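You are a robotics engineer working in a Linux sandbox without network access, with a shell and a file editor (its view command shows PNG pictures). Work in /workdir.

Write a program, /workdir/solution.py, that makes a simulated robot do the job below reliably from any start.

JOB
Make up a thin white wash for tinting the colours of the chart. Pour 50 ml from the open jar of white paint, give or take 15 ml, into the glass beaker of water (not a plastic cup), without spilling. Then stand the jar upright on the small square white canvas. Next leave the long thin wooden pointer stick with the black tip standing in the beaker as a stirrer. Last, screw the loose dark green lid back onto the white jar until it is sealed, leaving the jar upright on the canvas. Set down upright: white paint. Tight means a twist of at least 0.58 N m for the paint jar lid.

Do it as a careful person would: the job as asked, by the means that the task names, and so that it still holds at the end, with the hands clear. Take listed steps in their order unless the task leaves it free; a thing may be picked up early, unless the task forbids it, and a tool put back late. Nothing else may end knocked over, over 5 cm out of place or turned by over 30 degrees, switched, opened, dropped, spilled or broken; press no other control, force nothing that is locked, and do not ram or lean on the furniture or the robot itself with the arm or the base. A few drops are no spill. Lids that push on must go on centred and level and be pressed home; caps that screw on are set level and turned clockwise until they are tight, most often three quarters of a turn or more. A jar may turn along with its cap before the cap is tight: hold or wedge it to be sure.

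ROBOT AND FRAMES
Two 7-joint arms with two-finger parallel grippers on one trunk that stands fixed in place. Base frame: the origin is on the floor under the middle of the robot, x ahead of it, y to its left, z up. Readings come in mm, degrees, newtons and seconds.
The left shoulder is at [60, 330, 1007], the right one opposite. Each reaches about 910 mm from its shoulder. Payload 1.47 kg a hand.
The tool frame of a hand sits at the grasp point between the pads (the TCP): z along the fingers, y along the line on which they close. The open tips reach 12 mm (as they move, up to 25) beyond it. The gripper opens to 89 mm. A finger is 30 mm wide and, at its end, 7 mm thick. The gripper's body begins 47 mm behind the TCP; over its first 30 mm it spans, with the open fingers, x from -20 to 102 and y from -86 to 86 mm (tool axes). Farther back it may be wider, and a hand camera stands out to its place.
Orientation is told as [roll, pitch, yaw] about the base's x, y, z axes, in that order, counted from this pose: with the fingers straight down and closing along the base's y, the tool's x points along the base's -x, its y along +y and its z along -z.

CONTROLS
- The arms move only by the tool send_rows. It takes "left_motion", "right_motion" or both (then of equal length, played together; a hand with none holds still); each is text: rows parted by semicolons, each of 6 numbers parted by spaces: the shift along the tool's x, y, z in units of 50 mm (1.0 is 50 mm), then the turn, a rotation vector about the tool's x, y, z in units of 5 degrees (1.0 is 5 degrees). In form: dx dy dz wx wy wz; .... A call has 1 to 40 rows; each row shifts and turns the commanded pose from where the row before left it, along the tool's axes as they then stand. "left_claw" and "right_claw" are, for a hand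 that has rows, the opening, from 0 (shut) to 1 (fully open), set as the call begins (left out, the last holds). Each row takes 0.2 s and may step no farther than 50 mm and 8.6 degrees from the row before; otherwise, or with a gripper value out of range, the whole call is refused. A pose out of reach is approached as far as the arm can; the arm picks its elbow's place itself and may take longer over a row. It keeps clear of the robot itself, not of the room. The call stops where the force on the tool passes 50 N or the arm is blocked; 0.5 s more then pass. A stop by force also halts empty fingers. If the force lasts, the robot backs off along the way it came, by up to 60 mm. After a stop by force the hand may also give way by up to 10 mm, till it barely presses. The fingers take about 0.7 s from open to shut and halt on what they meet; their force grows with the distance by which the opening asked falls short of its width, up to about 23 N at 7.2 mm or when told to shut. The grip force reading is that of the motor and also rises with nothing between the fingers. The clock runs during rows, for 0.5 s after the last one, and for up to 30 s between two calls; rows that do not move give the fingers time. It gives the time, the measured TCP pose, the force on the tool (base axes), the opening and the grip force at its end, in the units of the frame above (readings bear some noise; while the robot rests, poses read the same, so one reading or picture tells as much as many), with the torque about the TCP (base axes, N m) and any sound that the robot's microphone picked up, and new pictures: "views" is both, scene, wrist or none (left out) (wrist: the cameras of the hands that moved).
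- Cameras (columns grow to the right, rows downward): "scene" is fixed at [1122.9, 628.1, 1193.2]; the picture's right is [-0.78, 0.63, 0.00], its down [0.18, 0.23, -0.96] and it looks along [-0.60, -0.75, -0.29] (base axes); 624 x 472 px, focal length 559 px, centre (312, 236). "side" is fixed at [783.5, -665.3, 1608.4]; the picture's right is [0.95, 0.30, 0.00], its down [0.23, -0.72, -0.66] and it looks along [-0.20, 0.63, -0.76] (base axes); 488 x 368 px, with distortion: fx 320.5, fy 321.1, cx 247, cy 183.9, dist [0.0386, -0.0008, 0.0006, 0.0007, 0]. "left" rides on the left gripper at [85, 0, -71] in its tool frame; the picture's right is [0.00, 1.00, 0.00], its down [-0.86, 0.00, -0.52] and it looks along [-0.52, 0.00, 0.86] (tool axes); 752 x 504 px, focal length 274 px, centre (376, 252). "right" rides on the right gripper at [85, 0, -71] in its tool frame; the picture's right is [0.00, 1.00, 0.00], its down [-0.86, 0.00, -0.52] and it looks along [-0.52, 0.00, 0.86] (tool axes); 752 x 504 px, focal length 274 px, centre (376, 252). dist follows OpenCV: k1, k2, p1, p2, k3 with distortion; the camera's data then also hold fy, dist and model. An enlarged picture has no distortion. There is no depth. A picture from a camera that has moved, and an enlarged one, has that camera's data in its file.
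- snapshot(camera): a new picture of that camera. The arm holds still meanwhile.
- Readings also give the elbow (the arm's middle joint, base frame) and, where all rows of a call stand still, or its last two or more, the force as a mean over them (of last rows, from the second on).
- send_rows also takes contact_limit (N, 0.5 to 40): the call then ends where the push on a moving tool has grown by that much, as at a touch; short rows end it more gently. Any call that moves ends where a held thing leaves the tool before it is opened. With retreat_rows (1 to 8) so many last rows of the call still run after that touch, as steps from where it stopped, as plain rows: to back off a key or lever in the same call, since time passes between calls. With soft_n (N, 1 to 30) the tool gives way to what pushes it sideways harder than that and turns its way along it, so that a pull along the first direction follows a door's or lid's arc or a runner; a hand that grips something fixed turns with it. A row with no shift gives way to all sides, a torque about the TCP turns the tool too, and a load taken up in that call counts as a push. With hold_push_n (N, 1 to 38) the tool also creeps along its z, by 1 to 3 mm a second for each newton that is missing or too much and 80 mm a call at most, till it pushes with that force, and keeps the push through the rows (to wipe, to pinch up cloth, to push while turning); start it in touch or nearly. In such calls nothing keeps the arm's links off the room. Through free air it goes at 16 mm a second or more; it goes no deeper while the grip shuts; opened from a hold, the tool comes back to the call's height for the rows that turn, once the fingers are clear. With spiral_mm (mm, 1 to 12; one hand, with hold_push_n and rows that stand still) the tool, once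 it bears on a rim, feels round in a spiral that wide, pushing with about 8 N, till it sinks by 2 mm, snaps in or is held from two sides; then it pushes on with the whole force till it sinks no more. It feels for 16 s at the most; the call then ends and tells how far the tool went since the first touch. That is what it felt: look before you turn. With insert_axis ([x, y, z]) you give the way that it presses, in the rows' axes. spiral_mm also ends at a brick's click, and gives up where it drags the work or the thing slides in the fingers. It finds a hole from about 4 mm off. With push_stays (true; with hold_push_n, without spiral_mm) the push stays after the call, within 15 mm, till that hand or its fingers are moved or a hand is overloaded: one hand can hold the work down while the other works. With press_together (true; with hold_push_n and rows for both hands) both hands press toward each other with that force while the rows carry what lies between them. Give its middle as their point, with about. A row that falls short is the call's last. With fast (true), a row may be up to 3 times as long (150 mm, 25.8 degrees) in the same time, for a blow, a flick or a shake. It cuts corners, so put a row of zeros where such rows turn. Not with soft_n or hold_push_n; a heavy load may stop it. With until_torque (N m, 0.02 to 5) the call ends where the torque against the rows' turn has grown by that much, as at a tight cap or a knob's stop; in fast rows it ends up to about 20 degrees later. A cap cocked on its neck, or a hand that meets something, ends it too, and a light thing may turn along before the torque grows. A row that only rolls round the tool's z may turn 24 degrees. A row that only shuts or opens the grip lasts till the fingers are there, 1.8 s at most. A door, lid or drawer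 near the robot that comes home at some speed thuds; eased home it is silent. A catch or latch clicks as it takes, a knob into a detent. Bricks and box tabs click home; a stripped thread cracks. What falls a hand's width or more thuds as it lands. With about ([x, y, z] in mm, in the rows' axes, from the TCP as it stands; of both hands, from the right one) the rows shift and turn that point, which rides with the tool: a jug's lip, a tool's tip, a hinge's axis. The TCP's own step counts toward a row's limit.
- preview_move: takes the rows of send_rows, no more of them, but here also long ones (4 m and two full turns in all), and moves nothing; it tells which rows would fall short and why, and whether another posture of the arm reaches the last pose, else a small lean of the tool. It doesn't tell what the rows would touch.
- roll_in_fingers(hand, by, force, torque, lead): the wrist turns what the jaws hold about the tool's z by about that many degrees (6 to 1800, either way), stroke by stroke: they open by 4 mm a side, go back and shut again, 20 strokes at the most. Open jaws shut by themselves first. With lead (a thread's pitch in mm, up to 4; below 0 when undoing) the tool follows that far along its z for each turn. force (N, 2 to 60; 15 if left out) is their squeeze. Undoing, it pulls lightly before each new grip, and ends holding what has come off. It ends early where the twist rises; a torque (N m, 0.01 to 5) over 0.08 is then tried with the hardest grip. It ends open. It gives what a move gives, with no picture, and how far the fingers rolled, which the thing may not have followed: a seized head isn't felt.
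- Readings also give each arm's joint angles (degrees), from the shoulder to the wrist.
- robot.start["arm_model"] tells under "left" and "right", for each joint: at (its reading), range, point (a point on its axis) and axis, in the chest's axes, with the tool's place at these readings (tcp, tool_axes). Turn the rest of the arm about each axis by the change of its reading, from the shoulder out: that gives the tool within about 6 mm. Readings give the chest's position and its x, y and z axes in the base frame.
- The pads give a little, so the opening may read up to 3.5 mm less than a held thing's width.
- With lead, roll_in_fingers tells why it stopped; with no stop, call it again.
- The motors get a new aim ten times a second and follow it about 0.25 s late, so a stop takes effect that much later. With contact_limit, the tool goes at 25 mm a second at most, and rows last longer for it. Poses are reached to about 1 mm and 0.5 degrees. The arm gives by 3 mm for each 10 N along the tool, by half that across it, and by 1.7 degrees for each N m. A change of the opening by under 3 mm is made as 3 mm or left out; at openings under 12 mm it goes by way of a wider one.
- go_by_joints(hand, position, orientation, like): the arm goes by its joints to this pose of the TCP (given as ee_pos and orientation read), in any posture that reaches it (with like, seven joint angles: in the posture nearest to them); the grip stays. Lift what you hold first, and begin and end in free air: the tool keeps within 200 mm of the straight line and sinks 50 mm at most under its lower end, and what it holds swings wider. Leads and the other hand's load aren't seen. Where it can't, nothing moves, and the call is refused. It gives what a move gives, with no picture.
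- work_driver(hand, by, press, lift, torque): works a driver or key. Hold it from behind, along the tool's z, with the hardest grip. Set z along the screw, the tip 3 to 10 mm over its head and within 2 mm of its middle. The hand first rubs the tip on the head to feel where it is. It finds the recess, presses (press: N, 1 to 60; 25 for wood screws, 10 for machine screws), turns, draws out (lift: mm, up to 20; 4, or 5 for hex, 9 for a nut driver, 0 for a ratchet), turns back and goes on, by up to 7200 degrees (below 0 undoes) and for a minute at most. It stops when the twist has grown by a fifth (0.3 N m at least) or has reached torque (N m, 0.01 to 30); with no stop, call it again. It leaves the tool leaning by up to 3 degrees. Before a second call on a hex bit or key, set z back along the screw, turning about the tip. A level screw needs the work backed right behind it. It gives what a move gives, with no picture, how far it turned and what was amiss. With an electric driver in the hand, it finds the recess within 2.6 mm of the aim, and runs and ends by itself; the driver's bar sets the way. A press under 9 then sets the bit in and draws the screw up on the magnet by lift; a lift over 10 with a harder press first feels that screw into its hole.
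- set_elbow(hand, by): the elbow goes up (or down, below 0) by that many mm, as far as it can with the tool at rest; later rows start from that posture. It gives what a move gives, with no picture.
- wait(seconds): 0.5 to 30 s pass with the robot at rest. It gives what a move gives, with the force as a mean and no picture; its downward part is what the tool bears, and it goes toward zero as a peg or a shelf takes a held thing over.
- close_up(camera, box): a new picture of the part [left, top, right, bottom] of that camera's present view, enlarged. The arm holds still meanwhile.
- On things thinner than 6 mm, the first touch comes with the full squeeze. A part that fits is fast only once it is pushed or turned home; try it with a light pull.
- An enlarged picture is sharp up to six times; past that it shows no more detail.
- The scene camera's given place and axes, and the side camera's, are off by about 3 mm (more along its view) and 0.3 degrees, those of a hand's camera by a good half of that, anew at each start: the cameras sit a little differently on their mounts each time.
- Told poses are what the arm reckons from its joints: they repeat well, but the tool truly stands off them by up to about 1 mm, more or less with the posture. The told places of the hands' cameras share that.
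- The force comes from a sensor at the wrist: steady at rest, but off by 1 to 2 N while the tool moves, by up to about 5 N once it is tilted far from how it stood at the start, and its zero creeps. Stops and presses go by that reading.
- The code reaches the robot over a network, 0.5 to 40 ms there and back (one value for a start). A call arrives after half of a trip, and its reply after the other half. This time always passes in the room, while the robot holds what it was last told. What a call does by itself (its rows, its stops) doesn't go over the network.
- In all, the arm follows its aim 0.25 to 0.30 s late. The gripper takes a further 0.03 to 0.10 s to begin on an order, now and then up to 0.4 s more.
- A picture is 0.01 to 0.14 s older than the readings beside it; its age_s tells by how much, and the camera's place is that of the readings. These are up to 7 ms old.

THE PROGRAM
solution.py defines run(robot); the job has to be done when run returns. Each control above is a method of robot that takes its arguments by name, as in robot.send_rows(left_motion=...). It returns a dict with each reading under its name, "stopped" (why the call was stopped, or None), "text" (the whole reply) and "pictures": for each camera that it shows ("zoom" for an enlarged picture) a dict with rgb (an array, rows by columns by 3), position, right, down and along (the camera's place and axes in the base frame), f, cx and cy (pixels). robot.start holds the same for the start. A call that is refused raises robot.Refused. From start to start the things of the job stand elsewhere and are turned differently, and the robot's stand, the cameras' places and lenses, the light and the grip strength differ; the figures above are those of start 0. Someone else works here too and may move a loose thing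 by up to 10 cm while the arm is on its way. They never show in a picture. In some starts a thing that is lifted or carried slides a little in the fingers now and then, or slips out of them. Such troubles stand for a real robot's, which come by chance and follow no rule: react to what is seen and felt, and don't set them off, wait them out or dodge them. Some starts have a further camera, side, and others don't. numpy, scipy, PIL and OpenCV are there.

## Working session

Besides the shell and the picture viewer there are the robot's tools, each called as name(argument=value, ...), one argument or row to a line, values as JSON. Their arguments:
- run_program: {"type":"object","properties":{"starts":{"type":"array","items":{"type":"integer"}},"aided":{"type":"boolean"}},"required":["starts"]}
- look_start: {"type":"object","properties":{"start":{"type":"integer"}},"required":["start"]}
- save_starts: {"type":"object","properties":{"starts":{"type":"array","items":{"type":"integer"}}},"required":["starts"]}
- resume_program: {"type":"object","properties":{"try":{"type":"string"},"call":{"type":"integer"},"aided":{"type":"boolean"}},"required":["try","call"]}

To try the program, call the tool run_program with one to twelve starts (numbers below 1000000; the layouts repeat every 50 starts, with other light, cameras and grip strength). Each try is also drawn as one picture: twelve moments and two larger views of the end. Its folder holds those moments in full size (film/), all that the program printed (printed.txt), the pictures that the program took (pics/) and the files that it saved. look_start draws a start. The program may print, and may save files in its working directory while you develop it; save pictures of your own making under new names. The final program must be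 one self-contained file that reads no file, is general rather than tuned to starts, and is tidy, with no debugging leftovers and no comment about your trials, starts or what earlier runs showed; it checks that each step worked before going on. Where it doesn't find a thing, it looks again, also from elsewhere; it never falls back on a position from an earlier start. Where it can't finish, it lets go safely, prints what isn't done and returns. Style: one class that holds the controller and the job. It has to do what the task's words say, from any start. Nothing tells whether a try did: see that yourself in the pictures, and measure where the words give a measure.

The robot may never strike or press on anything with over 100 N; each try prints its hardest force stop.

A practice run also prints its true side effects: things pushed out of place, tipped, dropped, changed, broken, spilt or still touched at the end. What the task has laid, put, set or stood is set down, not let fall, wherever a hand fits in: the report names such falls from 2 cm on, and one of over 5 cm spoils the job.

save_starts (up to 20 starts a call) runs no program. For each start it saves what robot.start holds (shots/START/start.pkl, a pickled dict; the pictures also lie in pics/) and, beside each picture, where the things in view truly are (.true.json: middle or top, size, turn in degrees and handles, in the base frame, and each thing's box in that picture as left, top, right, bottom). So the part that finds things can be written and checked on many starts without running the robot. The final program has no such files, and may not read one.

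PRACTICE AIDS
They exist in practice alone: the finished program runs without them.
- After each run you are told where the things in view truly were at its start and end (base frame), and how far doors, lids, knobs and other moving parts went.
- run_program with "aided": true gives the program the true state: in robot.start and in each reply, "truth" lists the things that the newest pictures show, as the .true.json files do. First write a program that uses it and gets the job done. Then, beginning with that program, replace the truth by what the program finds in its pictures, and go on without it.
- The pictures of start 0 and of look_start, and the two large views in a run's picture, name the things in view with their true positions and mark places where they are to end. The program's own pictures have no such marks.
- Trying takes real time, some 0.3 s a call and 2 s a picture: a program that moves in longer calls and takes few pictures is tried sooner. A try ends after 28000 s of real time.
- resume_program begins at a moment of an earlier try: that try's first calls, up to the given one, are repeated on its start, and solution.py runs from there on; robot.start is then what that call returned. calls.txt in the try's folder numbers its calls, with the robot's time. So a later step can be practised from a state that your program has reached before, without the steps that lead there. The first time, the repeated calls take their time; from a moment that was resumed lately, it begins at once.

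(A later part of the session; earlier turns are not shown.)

```bash
cd /workdir && cat dev/vis.py
```

```text
# ------------------------------------------------------------------ vision

def project(picture, points):
    """Pixel indices (column, row) of points in the base frame."""
    axes = np.array([picture["right"], picture["down"], picture["along"]])
    local = (points - np.asarray(picture["position"])) @ axes.T
    return (picture["f"] * local[..., :2] / np.maximum(local[..., 2:], 1e-3)
            + [picture["cx"] - 0.5, picture["cy"] - 0.5])


def pixels_per_mm(picture, point):
    return picture["f"] / max((point - picture["position"]) @ picture["along"], 40)


def sample(image, pixels):
    """The image's values at pixel indices, zero outside it."""
    flat = np.clip(pixels, -9, 9999).astype(np.float32).reshape(-1, pixels.shape[-2], 2)
    values = cv2.remap(image, flat[..., 0], flat[..., 1], cv2.INTER_LINEAR)
    return values.reshape(pixels.shape[:-1] + image.shape[2:])


def tones(picture, blur):
    """The picture on a log scale, where light and colour cast only shift the values."""
    key = "tones", round(max(blur, 0.7), 1)
    if key not in picture:
        picture[key] = cv2.GaussianBlur(np.log1p(picture["rgb"] / np.float32(25)), (0, 0), key[1])
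    return picture[key]


def tones_at(picture, points, blur=1.0):
    return sample(tones(picture, blur), project(picture, points))


def edge_field(picture, slack, floor):
    """Per pixel, the edge normal as (cos 2a, sin 2a), fading out where the edge is faint."""
    key = "edges", round(slack, 1), floor
    if key not in picture:
        blur = np.clip(0.3 * slack, 0.9, 2.0)
        gy, gx = np.gradient(tones(picture, blur), axis=(0, 1))
        xx, yy, xy = (gx * gx).mean(-1), (gy * gy).mean(-1), (gx * gy).mean(-1)
        field = np.dstack([xx - yy, 2 * xy]) / (xx + yy + np.float32(floor / blur) ** 2)[..., None]
        picture[key] = cv2.GaussianBlur(field, (0, 0), max(0.4 * slack, 0.5))
    return picture[key]


def edge_support(picture, curves, slack, floor=0.04):
    """How well (0 to 1) the picture's edges run along curves, at each of their points."""
    pixels = project(picture, curves)
    du, dv = np.moveaxis(np.gradient(pixels.astype(np.float32), axis=-2), -1, 0)
    cos, sin = np.moveaxis(sample(edge_field(picture, slack, floor), pixels), -1, 0)
    strength = np.hypot(cos, sin) + 1e-6
    agreement = (cos * (dv * dv - du * du) - 2 * sin * du * dv) / (du * du + dv * dv + 1e-6)
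    return strength * np.maximum(agreement / strength, 0) ** 6


def circle(radius, count=48):
    angles = np.arange(count) * 2 * np.pi / count
    return radius * np.stack([np.cos(angles), np.sin(angles), 0 * angles], -1)


def placed(shape, poses, z):
    """A shape's points at every pose (x, y) or (x, y, yaw)."""
    yaw = np.radians(poses[:, 2:3]) if poses.shape[1] > 2 else np.zeros((len(poses), 1))
    flat = (shape[:, 0] + 1j * shape[:, 1]) * np.exp(1j * yaw) + poses[:, :1] + 1j * poses[:, 1:2]
    return np.stack([flat.real, flat.imag, np.broadcast_to(shape[:, 2] + z, flat.shape)], -1)


def flanks(picture, poses, radius, low, high):
    """The two upright lines that bound a cylinder in the picture, at every pose."""
    view = picture["position"][0] - poses[:, 0] + 1j * (picture["position"][1] - poses[:, 1])
    spread = np.arccos(radius / np.maximum(np.abs(view), radius))
    offsets = radius * np.exp(1j * (np.angle(view)[:, None] + np.outer(spread, [-1, 1])))
    feet = np.stack([poses[:, :1] + offsets.real, poses[:, 1:2] + offsets.imag, 0 * offsets.real], -1)
    return feet[:, :, None] + np.outer(np.linspace(low, high, 10), Z)


def grid(halves, steps):
    ticks = [np.arange(-(half // step), half // step + 1) * step for half, step in zip(halves, steps)]
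    return np.stack(np.meshgrid(*ticks, indexing="ij"), -1).reshape(-1, len(ticks))


def fit(score, guess, halves, steps, finest=0.4):
    """The best parameters and their score: a grid search, then finer ones about its peaks."""
    steps = np.array(steps, float)
    candidates = np.asarray(guess, float) + grid(halves, steps)
    while True:
        batches = np.array_split(candidates, len(candidates) // 4000 + 1)
        scores = np.concatenate([score(batch, max(steps[0], 0.8)) for batch in batches])
        if steps[0] <= finest:
            return candidates[np.argmax(scores)], float(scores.max())
        peaks = candidates[np.argsort(-scores)[:40 if steps[0] > 2 else 6]]
        steps /= 2
        candidates = np.unique((peaks[:, None] + grid(steps, steps)).reshape(-1, len(steps)), axis=0)


def mouth_support(picture, centres, slack, axes=np.eye(3)):
    """How well the outer and inner edge of the jar's mouth show about each centre."""
    rings = np.array([circle(NECK_RADIUS), circle(BORE_RADIUS)]) @ axes.T
    slack *= pixels_per_mm(picture, centres.mean(0))
    return edge_support(picture, centres[:, None, None] + rings, slack).mean((1, 2))


def jar_yaw(picture, foot):
    """The heading of one of the jar's four faces, from its outline."""
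    ring = circle(1, 72)
    section = ring / (np.abs(ring) ** 3.1).sum(-1, keepdims=True) ** (1 / 3.1)
    body = np.vstack([half * section + height * Z for height, half in JAR_PROFILE])
    scale = pixels_per_mm(picture, foot + 60 * Z)
    shifts = grid((2, 2, 2), (1, 1, 2))
    scores = []
    for yaw in range(0, 90, 3):
        points = foot + body @ turn(Z, yaw).T
        hull = cv2.convexHull(project(picture, points).astype(np.float32), returnPoints=False).ravel()
        corners = points[np.r_[hull, hull[0]]]
        length = np.r_[0, np.cumsum(np.linalg.norm(np.diff(project(picture, corners), axis=0), axis=1))]
        outline = interpolate.interp1d(length, corners, axis=0)(np.linspace(0, length[-1], 150))
        scores.append(edge_support(picture, outline + shifts[:, None], 1.5 * scale, 0.06).mean(-1).max())
    return 3.0 * np.argmax(ndimage.gaussian_filter1d(scores, 1, mode="wrap"))


def find_jar(picture, near, reach):
    """The foot of the open jar, which stands as high as near: a white lip round a shaded mouth."""
    white = np.percentile(tones(picture, 1).min(-1), 95)

    def score(mouths, slack):
        lip = tones_at(picture, mouths[:, None] + circle((NECK_RADIUS + BORE_RADIUS) / 2, 16))
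        inside = tones_at(picture, mouths[:, None] + circle(18, 8))
        pale = np.clip(2.4 + (lip.min(-1).mean(-1) - white) / 0.35, 0, 1)
        hollow = np.clip(0.5 + (lip.mean((1, 2)) - inside.mean((1, 2))) / 0.3, 0, 1)
        grey = np.clip(1.8 - np.ptp(inside, axis=-1).mean(-1) / 0.25, 0, 1)
        return pale * hollow * grey * mouth_support(picture, mouths, slack)

    mouth, _ = fit(score, near + JAR_HEIGHT * Z, (reach, reach, 0), (4, 4, 3))
    mouth, quality = fit(score, mouth, (3, 3, 3), (1, 1, 1))
    foot = at_height(mouth, near[2])
    return foot, jar_yaw(picture, foot), quality


def fit_held_mouth(picture, mouth, axes):
    """The held jar's mouth in the tool frame, from where it was last, and how well it shows."""
    def score(slides, slack):
        return mouth_support(picture, mouth + slides @ axes.T, slack, axes)

    slide, quality = fit(score, (0, 0, -8), (12, 4, 20), (2, 2, 2))
    return mouth + axes @ slide, quality


def find_beaker(picture, near, reach):
    """The foot of the glass beaker, from its rim, its flanks and the surface of its liquid."""
    scale = pixels_per_mm(picture, at_height(near, TABLE + BEAKER_HEIGHT))

    def score(poses, slack):
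        rim = placed(circle(RIM_RADIUS), poses, TABLE + BEAKER_HEIGHT)
        total = edge_support(picture, rim, max(slack, 2.5) * scale).mean(-1)
        best = np.argsort(-total)[:300]
        sides = flanks(picture, poses[best], WATER_RADIUS + 1, TABLE + 10, TABLE + 85)
        surfaces = [edge_support(picture, placed(circle(WATER_RADIUS), poses[best], TABLE + depth),
                                 3 * scale, 0.02).mean(-1) for depth in range(34, 62, 3)]
        total[best] += np.max(surfaces, 0) + 0.5 * edge_support(picture, sides, 3 * scale, 0.02).mean((1, 2))
        return total / 2.5

    pose, quality = fit(score, near[:2], (reach, reach), (4, 4), finest=1)
    return at_height(pose, TABLE), 0.0, quality


def fit_rim(picture, beaker):
    """The middle of the beaker's rim as this picture shows it."""
    slack = 2 * pixels_per_mm(picture, beaker + BEAKER_HEIGHT * Z)

    def score(rims, _):
        return edge_support(picture, rims[:, None] + circle(RIM_RADIUS, 96), slack, 0.05).mean(-1)

    return fit(score, beaker + BEAKER_HEIGHT * Z, (8, 8, 6), (1.6, 1.6, 1))[0]


def read_level(picture, before, rim, low, high):
    """The depth of the beaker's liquid, between low and high.

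    At the front of the glass the surface is an edge. At the back it is where
    the picture stops differing from the one before the pour.
    """
    depths = np.arange(25, 76, 0.25)
    rings = (rim + np.outer(depths - BEAKER_HEIGHT, Z))[:, None] + circle(WATER_RADIUS, 96)
    nearness = circle(1, 96) @ toward(heading_of(picture["position"] - rim))
    front, back = np.maximum(nearness, 0), np.maximum(-nearness, 0)
    edges = edge_support(picture, rings, 4, 0.016)
    if before is None:
        scores = edges @ (front + back)
    else:
        change = tones_at(picture, rings, 1.5) - tones_at(before, rings, 1.5)
        change -= np.median(change[depths > 64][:, nearness < 0], axis=(0, 1))
        changed = np.clip(np.linalg.norm(change, axis=-1) / 0.35, 0, 1)
        scores = edges @ front - 12 * ndimage.gaussian_filter1d(changed @ back, 5, order=1)
    return depths[np.argmax(np.where((depths >= low) & (depths <= high), scores, -np.inf))]


def canvas_edges(poses):
    """Points along the four upper edges of the canvas, at every pose."""
    half = CANVAS_SIDE / 2
    side = np.linspace([half, 5 - half, 0], [half, half - 5, 0], 10)
    square = np.vstack([side @ turn(Z, angle).T for angle in (0, 90, 180, 270)])
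    return placed(square, poses, CANVAS_TOP).reshape(len(poses), 4, -1, 3)


def find_canvas(picture, near, reach):
    """The middle of the canvas's top: an even, bright square on the dark table."""
    top = CANVAS_TOP
    scale = pixels_per_mm(picture, at_height(near, top))

    def contrast(poses, _):
        inside = tones_at(picture, placed(np.vstack([circle(42, 24), circle(20, 8)]), poses, top))
        around = tones_at(picture, placed(circle(75, 24), poses, top))
        return np.percentile(inside.min(-1), 5, axis=-1) - np.where(around > 0, around, 2).mean((1, 2))

    def outline(poses, slack):
        return edge_support(picture, canvas_edges(poses), max(slack, 2.5) * scale, 0.1).mean((1, 2))

    rough, brightness = fit(contrast, near[:2], (reach, reach), (6, 6), finest=3)
    pose, score = fit(outline, (*rough, 0), (12, 12, 45), (3, 3, 4), finest=1)
    return at_height(pose, top), pose[2], score * min(1, brightness / 0.4)


def canvas_support(picture, middle, yaw):
    """How well the nearer half of the canvas's outline shows, which a jar on it leaves in view."""
    edges = canvas_edges(np.array([[*middle[:2], yaw]]))
    support = edge_support(picture, edges, 2.5 * pixels_per_mm(picture, middle), 0.06)
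    return support[(edges - middle) @ (picture["position"] - middle) > 0].mean()


def lid_support(picture, tops, slack):
    """How well the outline of a level, dark green lid shows about each middle of its top."""
    red, green, blue = np.moveaxis(tones_at(picture, tops[:, None] + circle(24, 12), 2), -1, 0)
    colour = np.clip((green - (red + blue) / 2) / 0.08, 0, 1).mean(-1)
    views = np.c_[0 * tops[:, :2], heading_of((picture["position"] - tops).T)]
    far_top = placed(circle(LID_RADIUS - 0.7)[9:40], views, -0.5)
    near_foot = placed(-circle(LID_RADIUS, 96)[33:64], views, -LID_HEIGHT)
    outline = tops[:, None, None] + np.stack([far_top, near_foot], 1)
    slack = max(slack, 1.2) * pixels_per_mm(picture, tops.mean(0))
    return colour * edge_support(picture, outline, slack, 0.025).mean((1, 2))


def find_lid(picture, near, reach):
    """The middle of the lid's top, which lies as high as near."""
    top, quality = fit(partial(lid_support, picture), near, (reach, reach, 0), (4, 4, 0.01))
    return top, 0.0, quality


def strip_tones(picture, lines):
    """The tones along straight lines, and along either side of a stick that would lie on them."""
    across = np.cross(lines[:, -1:] - lines[:, :1], lines - picture["position"])
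    across *= (2.5 * STICK_RADIUS) / np.linalg.norm(across, axis=-1, keepdims=True)
    blur = round(1.3 * pixels_per_mm(picture, lines.mean((0, 1))))
    return np.array([tones_at(picture, lines + side * across, blur) for side in (0, -1, 1)])


def wood_support(picture, lines):
    """How well (0 to 1) a thin strip of bare wood runs along straight lines, at each point."""
    middle, left, right = strip_tones(picture, lines) @ [1, -0.3, -0.7]
    return np.tanh(np.maximum(middle - np.maximum(left, right), 0) / 0.15)


def find_stick(picture, near, reach):
    """The middle of the lying pointer stick and the heading of its black tip."""
    z, half = TABLE + STICK_RADIUS + 0.5, STICK_LENGTH / 2
    shaft = np.outer(np.linspace(5 - half, half - TIP_LENGTH - 5, 16), X)
    tip = np.outer(np.linspace(half - TIP_LENGTH + 2, half - 2, 8), X)

    def score(poses, _):
        total = wood_support(picture, placed(shaft, poses, z)).mean(-1)
        shade = [tones_at(picture, placed(tip + side * Y, poses, z)).mean(-1) for side in (0, -9, 9)]
        wood = tones_at(picture, placed(shaft, poses, z)).mean((1, 2))[:, None]
        black = np.clip((wood - shade[0]) / 0.7, 0, 1) + np.clip((np.minimum(*shade[1:]) - shade[0]) / 0.5, 0, 1)
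        return total * (0.6 + 0.2 * black.mean(-1))

    def piece(poses, _):
        return wood_support(picture, placed(np.outer(np.linspace(-90, 90, 12), X), poses, z)).mean(-1)

    trials = []
    for heading in np.arange(0, 180, 2.5):
        offsets = grid((reach, reach), (40, 3)) @ turn(Z, heading)[:2, :2].T
        trials.append(np.c_[near[:2] + offsets, np.full(len(offsets), heading)])
    scores = np.concatenate([piece(poses, 0) for poses in trials])
    found = []
    for x, y, heading in np.vstack(trials)[np.argsort(-scores)[:25]]:
        for flip in (0, 180):
            found += [[*([x, y] + shift * toward(heading)[:2]), heading + flip] for shift in range(-60, 61, 4)]
    found = np.array(found)
    pose, quality = fit(score, found[np.argmax(score(found, 0))], (4, 4, 2), (1, 1, 0.5), finest=0.5)
    return at_height(pose, z), wrap(pose[2]), quality


def stirrer_support(picture, beaker):
    """How well the stick shows leaning in the beaker: a strip of one warm hue that stands out."""
    line = np.array([-28, 0, 5]) + np.outer(np.linspace(0.65, 2.2, 24), [57, 0, BEAKER_HEIGHT - 5])

    def score(poses, _):
        middle, *sides = strip_tones(picture, placed(line, poses, TABLE))
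        wood = np.median(middle, axis=1, keepdims=True)
        warm = np.clip(wood @ [1, 0, -1] / 0.2, 0, 1)
        even = np.clip(2 - (middle - wood).std(-1) / 0.045, 0, 1)
        distinct = np.clip(np.linalg.norm(middle - sides, axis=-1).min(0) / 0.3, 0, 1)
        return (warm * even * distinct).mean(-1)

    away = heading_of(beaker - picture["position"])
    return fit(score, (*beaker[:2], away), (9, 9, 100), (3, 3, 3), finest=1.5)[1]


def in_tool_frame(picture, place, axes):
    """The picture with its camera told in a tool's frame."""
    return {**picture, "position": axes.T @ (picture["position"] - place),
            **{key: axes.T @ picture[key] for key in ("right", "down", "along")}}
```

```bash
cd /workdir && ls runs/007_start0 | head -80; grep -nE "STEP|TROUBLE|END|EXC" runs/007_start0/log.txt | cut -c1-220
```

```text
calls.txt
film
film.png
im005.pkl
im005.png
im006.pkl
im006.png
im007.pkl
im007.png
im008.pkl
im008.png
im010.pkl
im010.png
im012.pkl
im012.png
im015.pkl
im015.png
im022.pkl
im022.png
im025.pkl
im025.png
im027.pkl
im027.png
im030.pkl
im030.png
im031.pkl
im031.png
im033.pkl
im033.png
im034.pkl
im034.png
im036.pkl
im036.png
im037.pkl
im037.png
im039.pkl
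im039.png
im040.pkl
im040.png
im042.pkl
im042.png
im043.pkl
im043.png
im045.pkl
im045.png
im046.pkl
im046.png
im048.pkl
im048.png
im049.pkl
im049.png
im051.pkl
im051.png
im052.pkl
im052.png
im054.pkl
im054.png
im055.pkl
im055.png
im057.pkl
im057.png
im058.pkl
im058.png
im060.pkl
im060.png
im061.pkl
im061.png
im063.pkl
im063.png
im064.pkl
im064.png
im066.pkl
im066.png
im068.pkl
im068.png
im070.pkl
im070.png
im075.pkl
im075.png
im076.pkl
1:0 0.0 STEP clear_hands state {'water': None, 'poured': 0.0, 'canvas_drawn': False, 'jar': None, 'jar_heading': None, 'lid_turn': 0.0}
6:4 9.2 STEP pour_paint state {'water': None, 'poured': 0.0, 'canvas_drawn': False, 'jar': None, 'jar_heading': None, 'lid_turn': 0.0}
90:74 73.9 STEP stand_jar state {'water': 40.25, 'poured': 56.79, 'canvas_drawn': False, 'jar': None, 'jar_heading': None, 'lid_turn': 0.0}
128:109 128.7 TROUBLE RuntimeError('stopped in row 10 (right hand): the held thing left the tool; the commanded pose is now the measured one') 6
129:109 128.7 STEP clear_hands state {'water': 40.25, 'poured': 56.79, 'canvas_drawn': True, 'jar': None, 'jar_heading': None, 'lid_turn': 0.0}
135:114 136.1 STEP stand_jar state {'water': 40.25, 'poured': 56.79, 'canvas_drawn': True, 'jar': None, 'jar_heading': None, 'lid_turn': 0.0}
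164:143 172.8 STEP add_stirrer state {'water': 40.25, 'poured': 56.79, 'canvas_drawn': True, 'jar': [697.8, -319.2, 776.0], 'jar_heading': -36.54, 'lid_turn': 0.0}
194:170 215.3 STEP close_jar state {'water': 40.25, 'poured': 56.79, 'canvas_drawn': True, 'jar': [697.8, -319.2, 776.0], 'jar_heading': -36.54, 'lid_turn': 0.0}
210:184 231.6 TROUBLE RuntimeError('stopped in row 9 (right hand): the held thing left the tool; the commanded pose is now the measured one') 7
211:184 231.6 STEP clear_hands state {'water': 40.25, 'poured': 56.79, 'canvas_drawn': True, 'jar': [697.8, -319.2, 776.0], 'jar_heading': -36.54, 'lid_turn': 0.0}
217:189 238.8 STEP close_jar state {'water': 40.25, 'poured': 56.79, 'canvas_drawn': True, 'jar': [697.8, -319.2, 776.0], 'jar_heading': -36.54, 'lid_turn': 0.0}
240:210 266.4 TROUBLE RuntimeError('the lid did not go onto the neck') 3
241:210 266.4 STEP clear_hands state {'water': 40.25, 'poured': 56.79, 'canvas_drawn': True, 'jar': [697.8, -319.2, 776.0], 'jar_heading': -36.54, 'lid_turn': 0.0}
255:222 298.5 STEP close_jar state {'water': 40.25, 'poured': 56.79, 'canvas_drawn': True, 'jar': [697.8, -319.2, 776.0], 'jar_heading': -36.54, 'lid_turn': 0.0}
278:243 326.2 TROUBLE RuntimeError('the lid did not go onto the neck') 3
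279:243 326.2 STEP clear_hands state {'water': 40.25, 'poured': 56.79, 'canvas_drawn': True, 'jar': [698.0, -319.5, 776.0], 'jar_heading': -36.54, 'lid_turn': 0.0}
293:255 358.0 STEP close_jar state {'water': 40.25, 'poured': 56.79, 'canvas_drawn': True, 'jar': [698.0, -319.5, 776.0], 'jar_heading': -36.54, 'lid_turn': 0.0}
316:276 386.1 TROUBLE RuntimeError('the lid did not go onto the neck') 3
317:276 386.1 STEP clear_hands state {'water': 40.25, 'poured': 56.79, 'canvas_drawn': True, 'jar': [697.8, -319.2, 776.0], 'jar_heading': -36.54, 'lid_turn': 0.0}
331:288 417.7 STEP close_jar state {'water': 40.25, 'poured': 56.79, 'canvas_drawn': True, 'jar': [697.8, -319.2, 776.0], 'jar_heading': -36.54, 'lid_turn': 0.0}
354:309 446.5 TROUBLE RuntimeError('the lid did not go onto the neck') 3
355:309 446.5 STEP clear_hands state {'water': 40.25, 'poured': 56.79, 'canvas_drawn': True, 'jar': [698.5, -319.0, 776.0], 'jar_heading': -36.54, 'lid_turn': 0.0}
369:321 478.2 END real 2745.47 turn 0.0
```

```bash
cd /workdir && for s in 5 13; do echo == $s; grep -E "STEP|TROUBLE|END|EXC|held_lid|read_level|canvas_support|find_stick|stirrer_support" runs/007_start$s/log.txt | cut -c1-200; done
```

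```text
== 5
0 0.0 STEP clear_hands state {'water': None, 'poured': 0.0, 'canvas_drawn': False, 'jar': None, 'jar_heading': None, 'lid_turn': 0.0}
4 9.2 STEP pour_paint state {'water': None, 'poured': 0.0, 'canvas_drawn': False, 'jar': None, 'jar_heading': None, 'lid_turn': 0.0}
30 40.5   SEE read_level ('#30', None, [788.1, 235.8, 857.2]) -> 40.0 0.0s
33 42.1   SEE read_level ('#33', '#30', [788.1, 235.8, 857.2]) -> 40.0 0.1s
36 43.8   SEE read_level ('#36', '#30', [788.1, 235.8, 857.2]) -> 40.0 0.1s
39 45.4   SEE read_level ('#39', '#30', [788.1, 235.8, 857.2]) -> 40.0 0.0s
42 46.9   SEE read_level ('#42', '#30', [788.1, 235.8, 857.2]) -> 40.25 0.1s
45 48.5   SEE read_level ('#45', '#30', [788.1, 235.8, 857.2]) -> 40.0 0.0s
48 50.1   SEE read_level ('#48', '#30', [788.1, 235.8, 857.2]) -> 40.0 0.1s
51 51.8   SEE read_level ('#51', '#30', [788.1, 235.8, 857.2]) -> 40.0 0.1s
54 53.4   SEE read_level ('#54', '#30', [788.1, 235.8, 857.2]) -> 42.0 0.1s
57 55.0   SEE read_level ('#57', '#30', [788.1, 235.8, 857.2]) -> 43.0 0.0s
60 56.6   SEE read_level ('#60', '#30', [788.1, 235.8, 857.2]) -> 45.75 0.0s
63 58.1   SEE read_level ('#63', '#30', [788.1, 235.8, 857.2]) -> 49.5 0.0s
66 59.7   SEE read_level ('#66', '#30', [788.1, 235.8, 857.2]) -> 53.5 0.0s
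69 61.0   SEE read_level ('#69', '#30', [788.1, 235.8, 857.2]) -> 56.5 0.0s
73 67.8   SEE read_level ('#73', '#30', [788.1, 235.8, 857.2]) -> 56.0 0.0s
77 74.5 STEP stand_jar state {'water': 40.0, 'poured': 54.24, 'canvas_drawn': False, 'jar': None, 'jar_heading': None, 'lid_turn': 0.0}
86 86.4   SEE canvas_support ('#86', [685.0, -241.0, 776.0], -39.0) -> 0.75 0.0s
93 98.9 STEP add_stirrer state {'water': 40.0, 'poured': 54.24, 'canvas_drawn': False, 'jar': [684.2, -244.5, 776.0], 'jar_heading': -33.5, 'lid_turn': 0.0}
96 98.9   SEE stirrer_support ('#96', [792.0, 238.0, 760.5]) -> 0.25 0.1s
97 98.9   SEE find_stick ('#97', [700.0, 240.0, 760.5], 200) -> ([611.2, 94.5, 764.5], 8.0, 0.85) 0.4s
98 98.9   SEE find_stick ('#98', [611.2, 94.5, 764.5], 70) -> ([611.7, 95.0, 764.5], 7.5, 0.88) 0.1s
100 104.4   SEE find_stick ('#100', [611.7, 95.0, 764.5], 24) -> ([605.2, 93.0, 764.5], 8.0, 0.96) 0.1s
102 106.1   SEE find_stick ('#102', [605.2, 93.0, 764.5], 24) -> ([607.2, 93.0, 764.5], 8.25, 0.96) 0.1s
120 141.5   SEE stirrer_support ('#120', [792.0, 238.0, 760.5]) -> 0.79 0.1s
120 141.5 STEP close_jar state {'water': 40.0, 'poured': 54.24, 'canvas_drawn': False, 'jar': [684.2, -244.5, 776.0], 'jar_heading': -33.5, 'lid_turn': 0.0}
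133 156.6   SEE held_lid #133 [-16.8, -4.6, 14.3] 0.36
138 165.8   SEE held_lid #138 [4.9, -1.1, 1.0] 0.57
150 188.0 TROUBLE RuntimeError('stopped in row 1 (right hand): the held thing left the tool; the commanded pose is now the measured one') 5
150 188.0 STEP clear_hands state {'water': 40.0, 'poured': 54.24, 'canvas_drawn': False, 'jar': [690.5, -225.8, 776.0], 'jar_heading': -33.5, 'lid_turn': 129.9}
155 194.8 STEP close_jar state {'water': 40.0, 'poured': 54.24, 'canvas_drawn': False, 'jar': [690.5, -225.8, 776.0], 'jar_heading': -33.5, 'lid_turn': 129.9}
159 201.7 TROUBLE RuntimeError('stopped in row 1 (right hand): the held thing left the tool; the commanded pose is now the measured one') 5
159 201.7 STEP clear_hands state {'water': 40.0, 'poured': 54.24, 'canvas_drawn': False, 'jar': [690.5, -225.8, 776.0], 'jar_heading': -33.5, 'lid_turn': 129.9}
164 208.5 STEP close_jar state {'water': 40.0, 'poured': 54.24, 'canvas_drawn': False, 'jar': [690.5, -225.8, 776.0], 'jar_heading': -33.5, 'lid_turn': 129.9}
167 214.1 TROUBLE RuntimeError('the right fingers did not close on the lid') 4
167 214.1 STEP clear_hands state {'water': 40.0, 'poured': 54.24, 'canvas_drawn': False, 'jar': [690.5, -225.8, 776.0], 'jar_heading': -33.5, 'lid_turn': 129.9}
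172 221.0 STEP close_jar state {'water': 40.0, 'poured': 54.24, 'canvas_drawn': False, 'jar': [690.5, -225.8, 776.0], 'jar_heading': -33.5, 'lid_turn': 129.9}
175 226.6 TROUBLE RuntimeError('the right fingers did not close on the lid') 4
175 226.6 STEP clear_hands state {'water': 40.0, 'poured': 54.24, 'canvas_drawn': False, 'jar': [690.5, -225.8, 776.0], 'jar_heading': -33.5, 'lid_turn': 129.9}
180 233.3 STEP close_jar state {'water': 40.0, 'poured': 54.24, 'canvas_drawn': False, 'jar': [690.5, -225.8, 776.0], 'jar_heading': -33.5, 'lid_turn': 129.9}
183 238.7 TROUBLE RuntimeError('the right fingers did not close on the lid') 4
183 238.7 STEP clear_hands state {'water': 40.0, 'poured': 54.24, 'canvas_drawn': False, 'jar': [690.5, -225.8, 776.0], 'jar_heading': -33.5, 'lid_turn': 129.9}
188 245.5 END real 943.07 turn 129.9
== 13
0 0.0 STEP clear_hands state {'water': None, 'poured': 0.0, 'canvas_drawn': False, 'jar': None, 'jar_heading': None, 'lid_turn': 0.0}
4 9.1 STEP pour_paint state {'water': None, 'poured': 0.0, 'canvas_drawn': False, 'jar': None, 'jar_heading': None, 'lid_turn': 0.0}
30 40.3   SEE read_level ('#30', None, [771.8, 137.5, 856.5]) -> 39.5 0.0s
33 41.9   SEE read_level ('#33', '#30', [771.8, 137.5, 856.5]) -> 39.75 0.1s
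36 43.6   SEE read_level ('#36', '#30', [771.8, 137.5, 856.5]) -> 39.75 0.1s
39 45.1   SEE read_level ('#39', '#30', [771.8, 137.5, 856.5]) -> 39.75 0.0s
42 46.6   SEE read_level ('#42', '#30', [771.8, 137.5, 856.5]) -> 39.75 0.0s
45 48.2   SEE read_level ('#45', '#30', [771.8, 137.5, 856.5]) -> 41.5 0.1s
48 49.9   SEE read_level ('#48', '#30', [771.8, 137.5, 856.5]) -> 42.75 0.1s
51 51.4   SEE read_level ('#51', '#30', [771.8, 137.5, 856.5]) -> 45.25 0.0s
54 52.9   SEE read_level ('#54', '#30', [771.8, 137.5, 856.5]) -> 48.5 0.0s
57 54.4   SEE read_level ('#57', '#30', [771.8, 137.5, 856.5]) -> 53.25 0.0s
61 61.2   SEE read_level ('#61', '#30', [771.8, 137.5, 856.5]) -> 55.0 0.1s
65 67.9 STEP stand_jar state {'water': 39.5, 'poured': 52.55, 'canvas_drawn': False, 'jar': None, 'jar_heading': None, 'lid_turn': 0.0}
107 132.7   SEE canvas_support ('#107', [717.2, -364.8, 776.0], 3.0) -> 0.54 0.0s
114 145.2 STEP add_stirrer state {'water': 39.5, 'poured': 52.55, 'canvas_drawn': True, 'jar': [696.2, -346.7, 776.0], 'jar_heading': -37.7, 'lid_turn': 0.0}
117 145.2   SEE stirrer_support ('#117', [769.0, 136.0, 760.5]) -> 0.21 0.0s
118 145.2   SEE find_stick ('#118', [700.0, 240.0, 760.5], 200) -> ([606.4, 43.9, 764.5], 8.0, 0.85) 0.4s
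119 145.2   SEE find_stick ('#119', [606.4, 43.9, 764.5], 70) -> ([606.4, 44.4, 764.5], 8.0, 0.98) 0.1s
121 150.5   SEE find_stick ('#121', [606.4, 44.4, 764.5], 24) -> ([606.4, 43.9, 764.5], 8.0, 0.96) 0.1s
123 152.1   SEE find_stick ('#123', [606.4, 43.9, 764.5], 24) -> ([608.9, 43.4, 764.5], 8.5, 0.96) 0.1s
141 187.0   SEE stirrer_support ('#141', [773.0, 137.0, 760.5]) -> 0.87 0.0s
141 187.0 STEP close_jar state {'water': 39.5, 'poured': 52.55, 'canvas_drawn': True, 'jar': [696.2, -346.7, 776.0], 'jar_heading': -37.7, 'lid_turn': 0.0}
154 199.7   SEE held_lid #154 [-16.1, 0.8, 12.7] 0.33
159 209.2   SEE held_lid #159 [4.7, -0.4, 0.3] 0.6
170 229.8 TROUBLE RuntimeError('the right fingers did not close on the lid') 4
170 229.8 STEP clear_hands state {'water': 39.5, 'poured': 52.55, 'canvas_drawn': True, 'jar': [698.5, -329.3, 776.0], 'jar_heading': -37.7, 'lid_turn': 130.2}
175 236.5 STEP close_jar state {'water': 39.5, 'poured': 52.55, 'canvas_drawn': True, 'jar': [698.5, -329.3, 776.0], 'jar_heading': -37.7, 'lid_turn': 130.2}
178 241.8 TROUBLE RuntimeError('the right fingers did not close on the lid') 4
178 241.8 STEP clear_hands state {'water': 39.5, 'poured': 52.55, 'canvas_drawn': True, 'jar': [698.5, -329.3, 776.0], 'jar_heading': -37.7, 'lid_turn': 130.2}
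183 248.5 STEP close_jar state {'water': 39.5, 'poured': 52.55, 'canvas_drawn': True, 'jar': [698.5, -329.3, 776.0], 'jar_heading': -37.7, 'lid_turn': 130.2}
186 253.8 TROUBLE RuntimeError('the right fingers did not close on the lid') 4
186 253.8 STEP clear_hands state {'water': 39.5, 'poured': 52.55, 'canvas_drawn': True, 'jar': [698.5, -329.3, 776.0], 'jar_heading': -37.7, 'lid_turn': 130.2}
191 260.4 STEP close_jar state {'water': 39.5, 'poured': 52.55, 'canvas_drawn': True, 'jar': [698.5, -329.3, 776.0], 'jar_heading': -37.7, 'lid_turn': 130.2}
194 265.9 TROUBLE RuntimeError('the right fingers did not close on the lid') 4
194 265.9 STEP clear_hands state {'water': 39.5, 'poured': 52.55, 'canvas_drawn': True, 'jar': [698.5, -329.3, 776.0], 'jar_heading': -37.7, 'lid_turn': 130.2}
199 272.6 STEP close_jar state {'water': 39.5, 'poured': 52.55, 'canvas_drawn': True, 'jar': [698.5, -329.3, 776.0], 'jar_heading': -37.7, 'lid_turn': 130.2}
202 277.9 TROUBLE RuntimeError('the right fingers did not close on the lid') 4
202 277.9 STEP clear_hands state {'water': 39.5, 'poured': 52.55, 'canvas_drawn': True, 'jar': [698.5, -329.3, 776.0], 'jar_heading': -37.7, 'lid_turn': 130.2}
207 284.6 END real 1230.83 turn 130.2
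```

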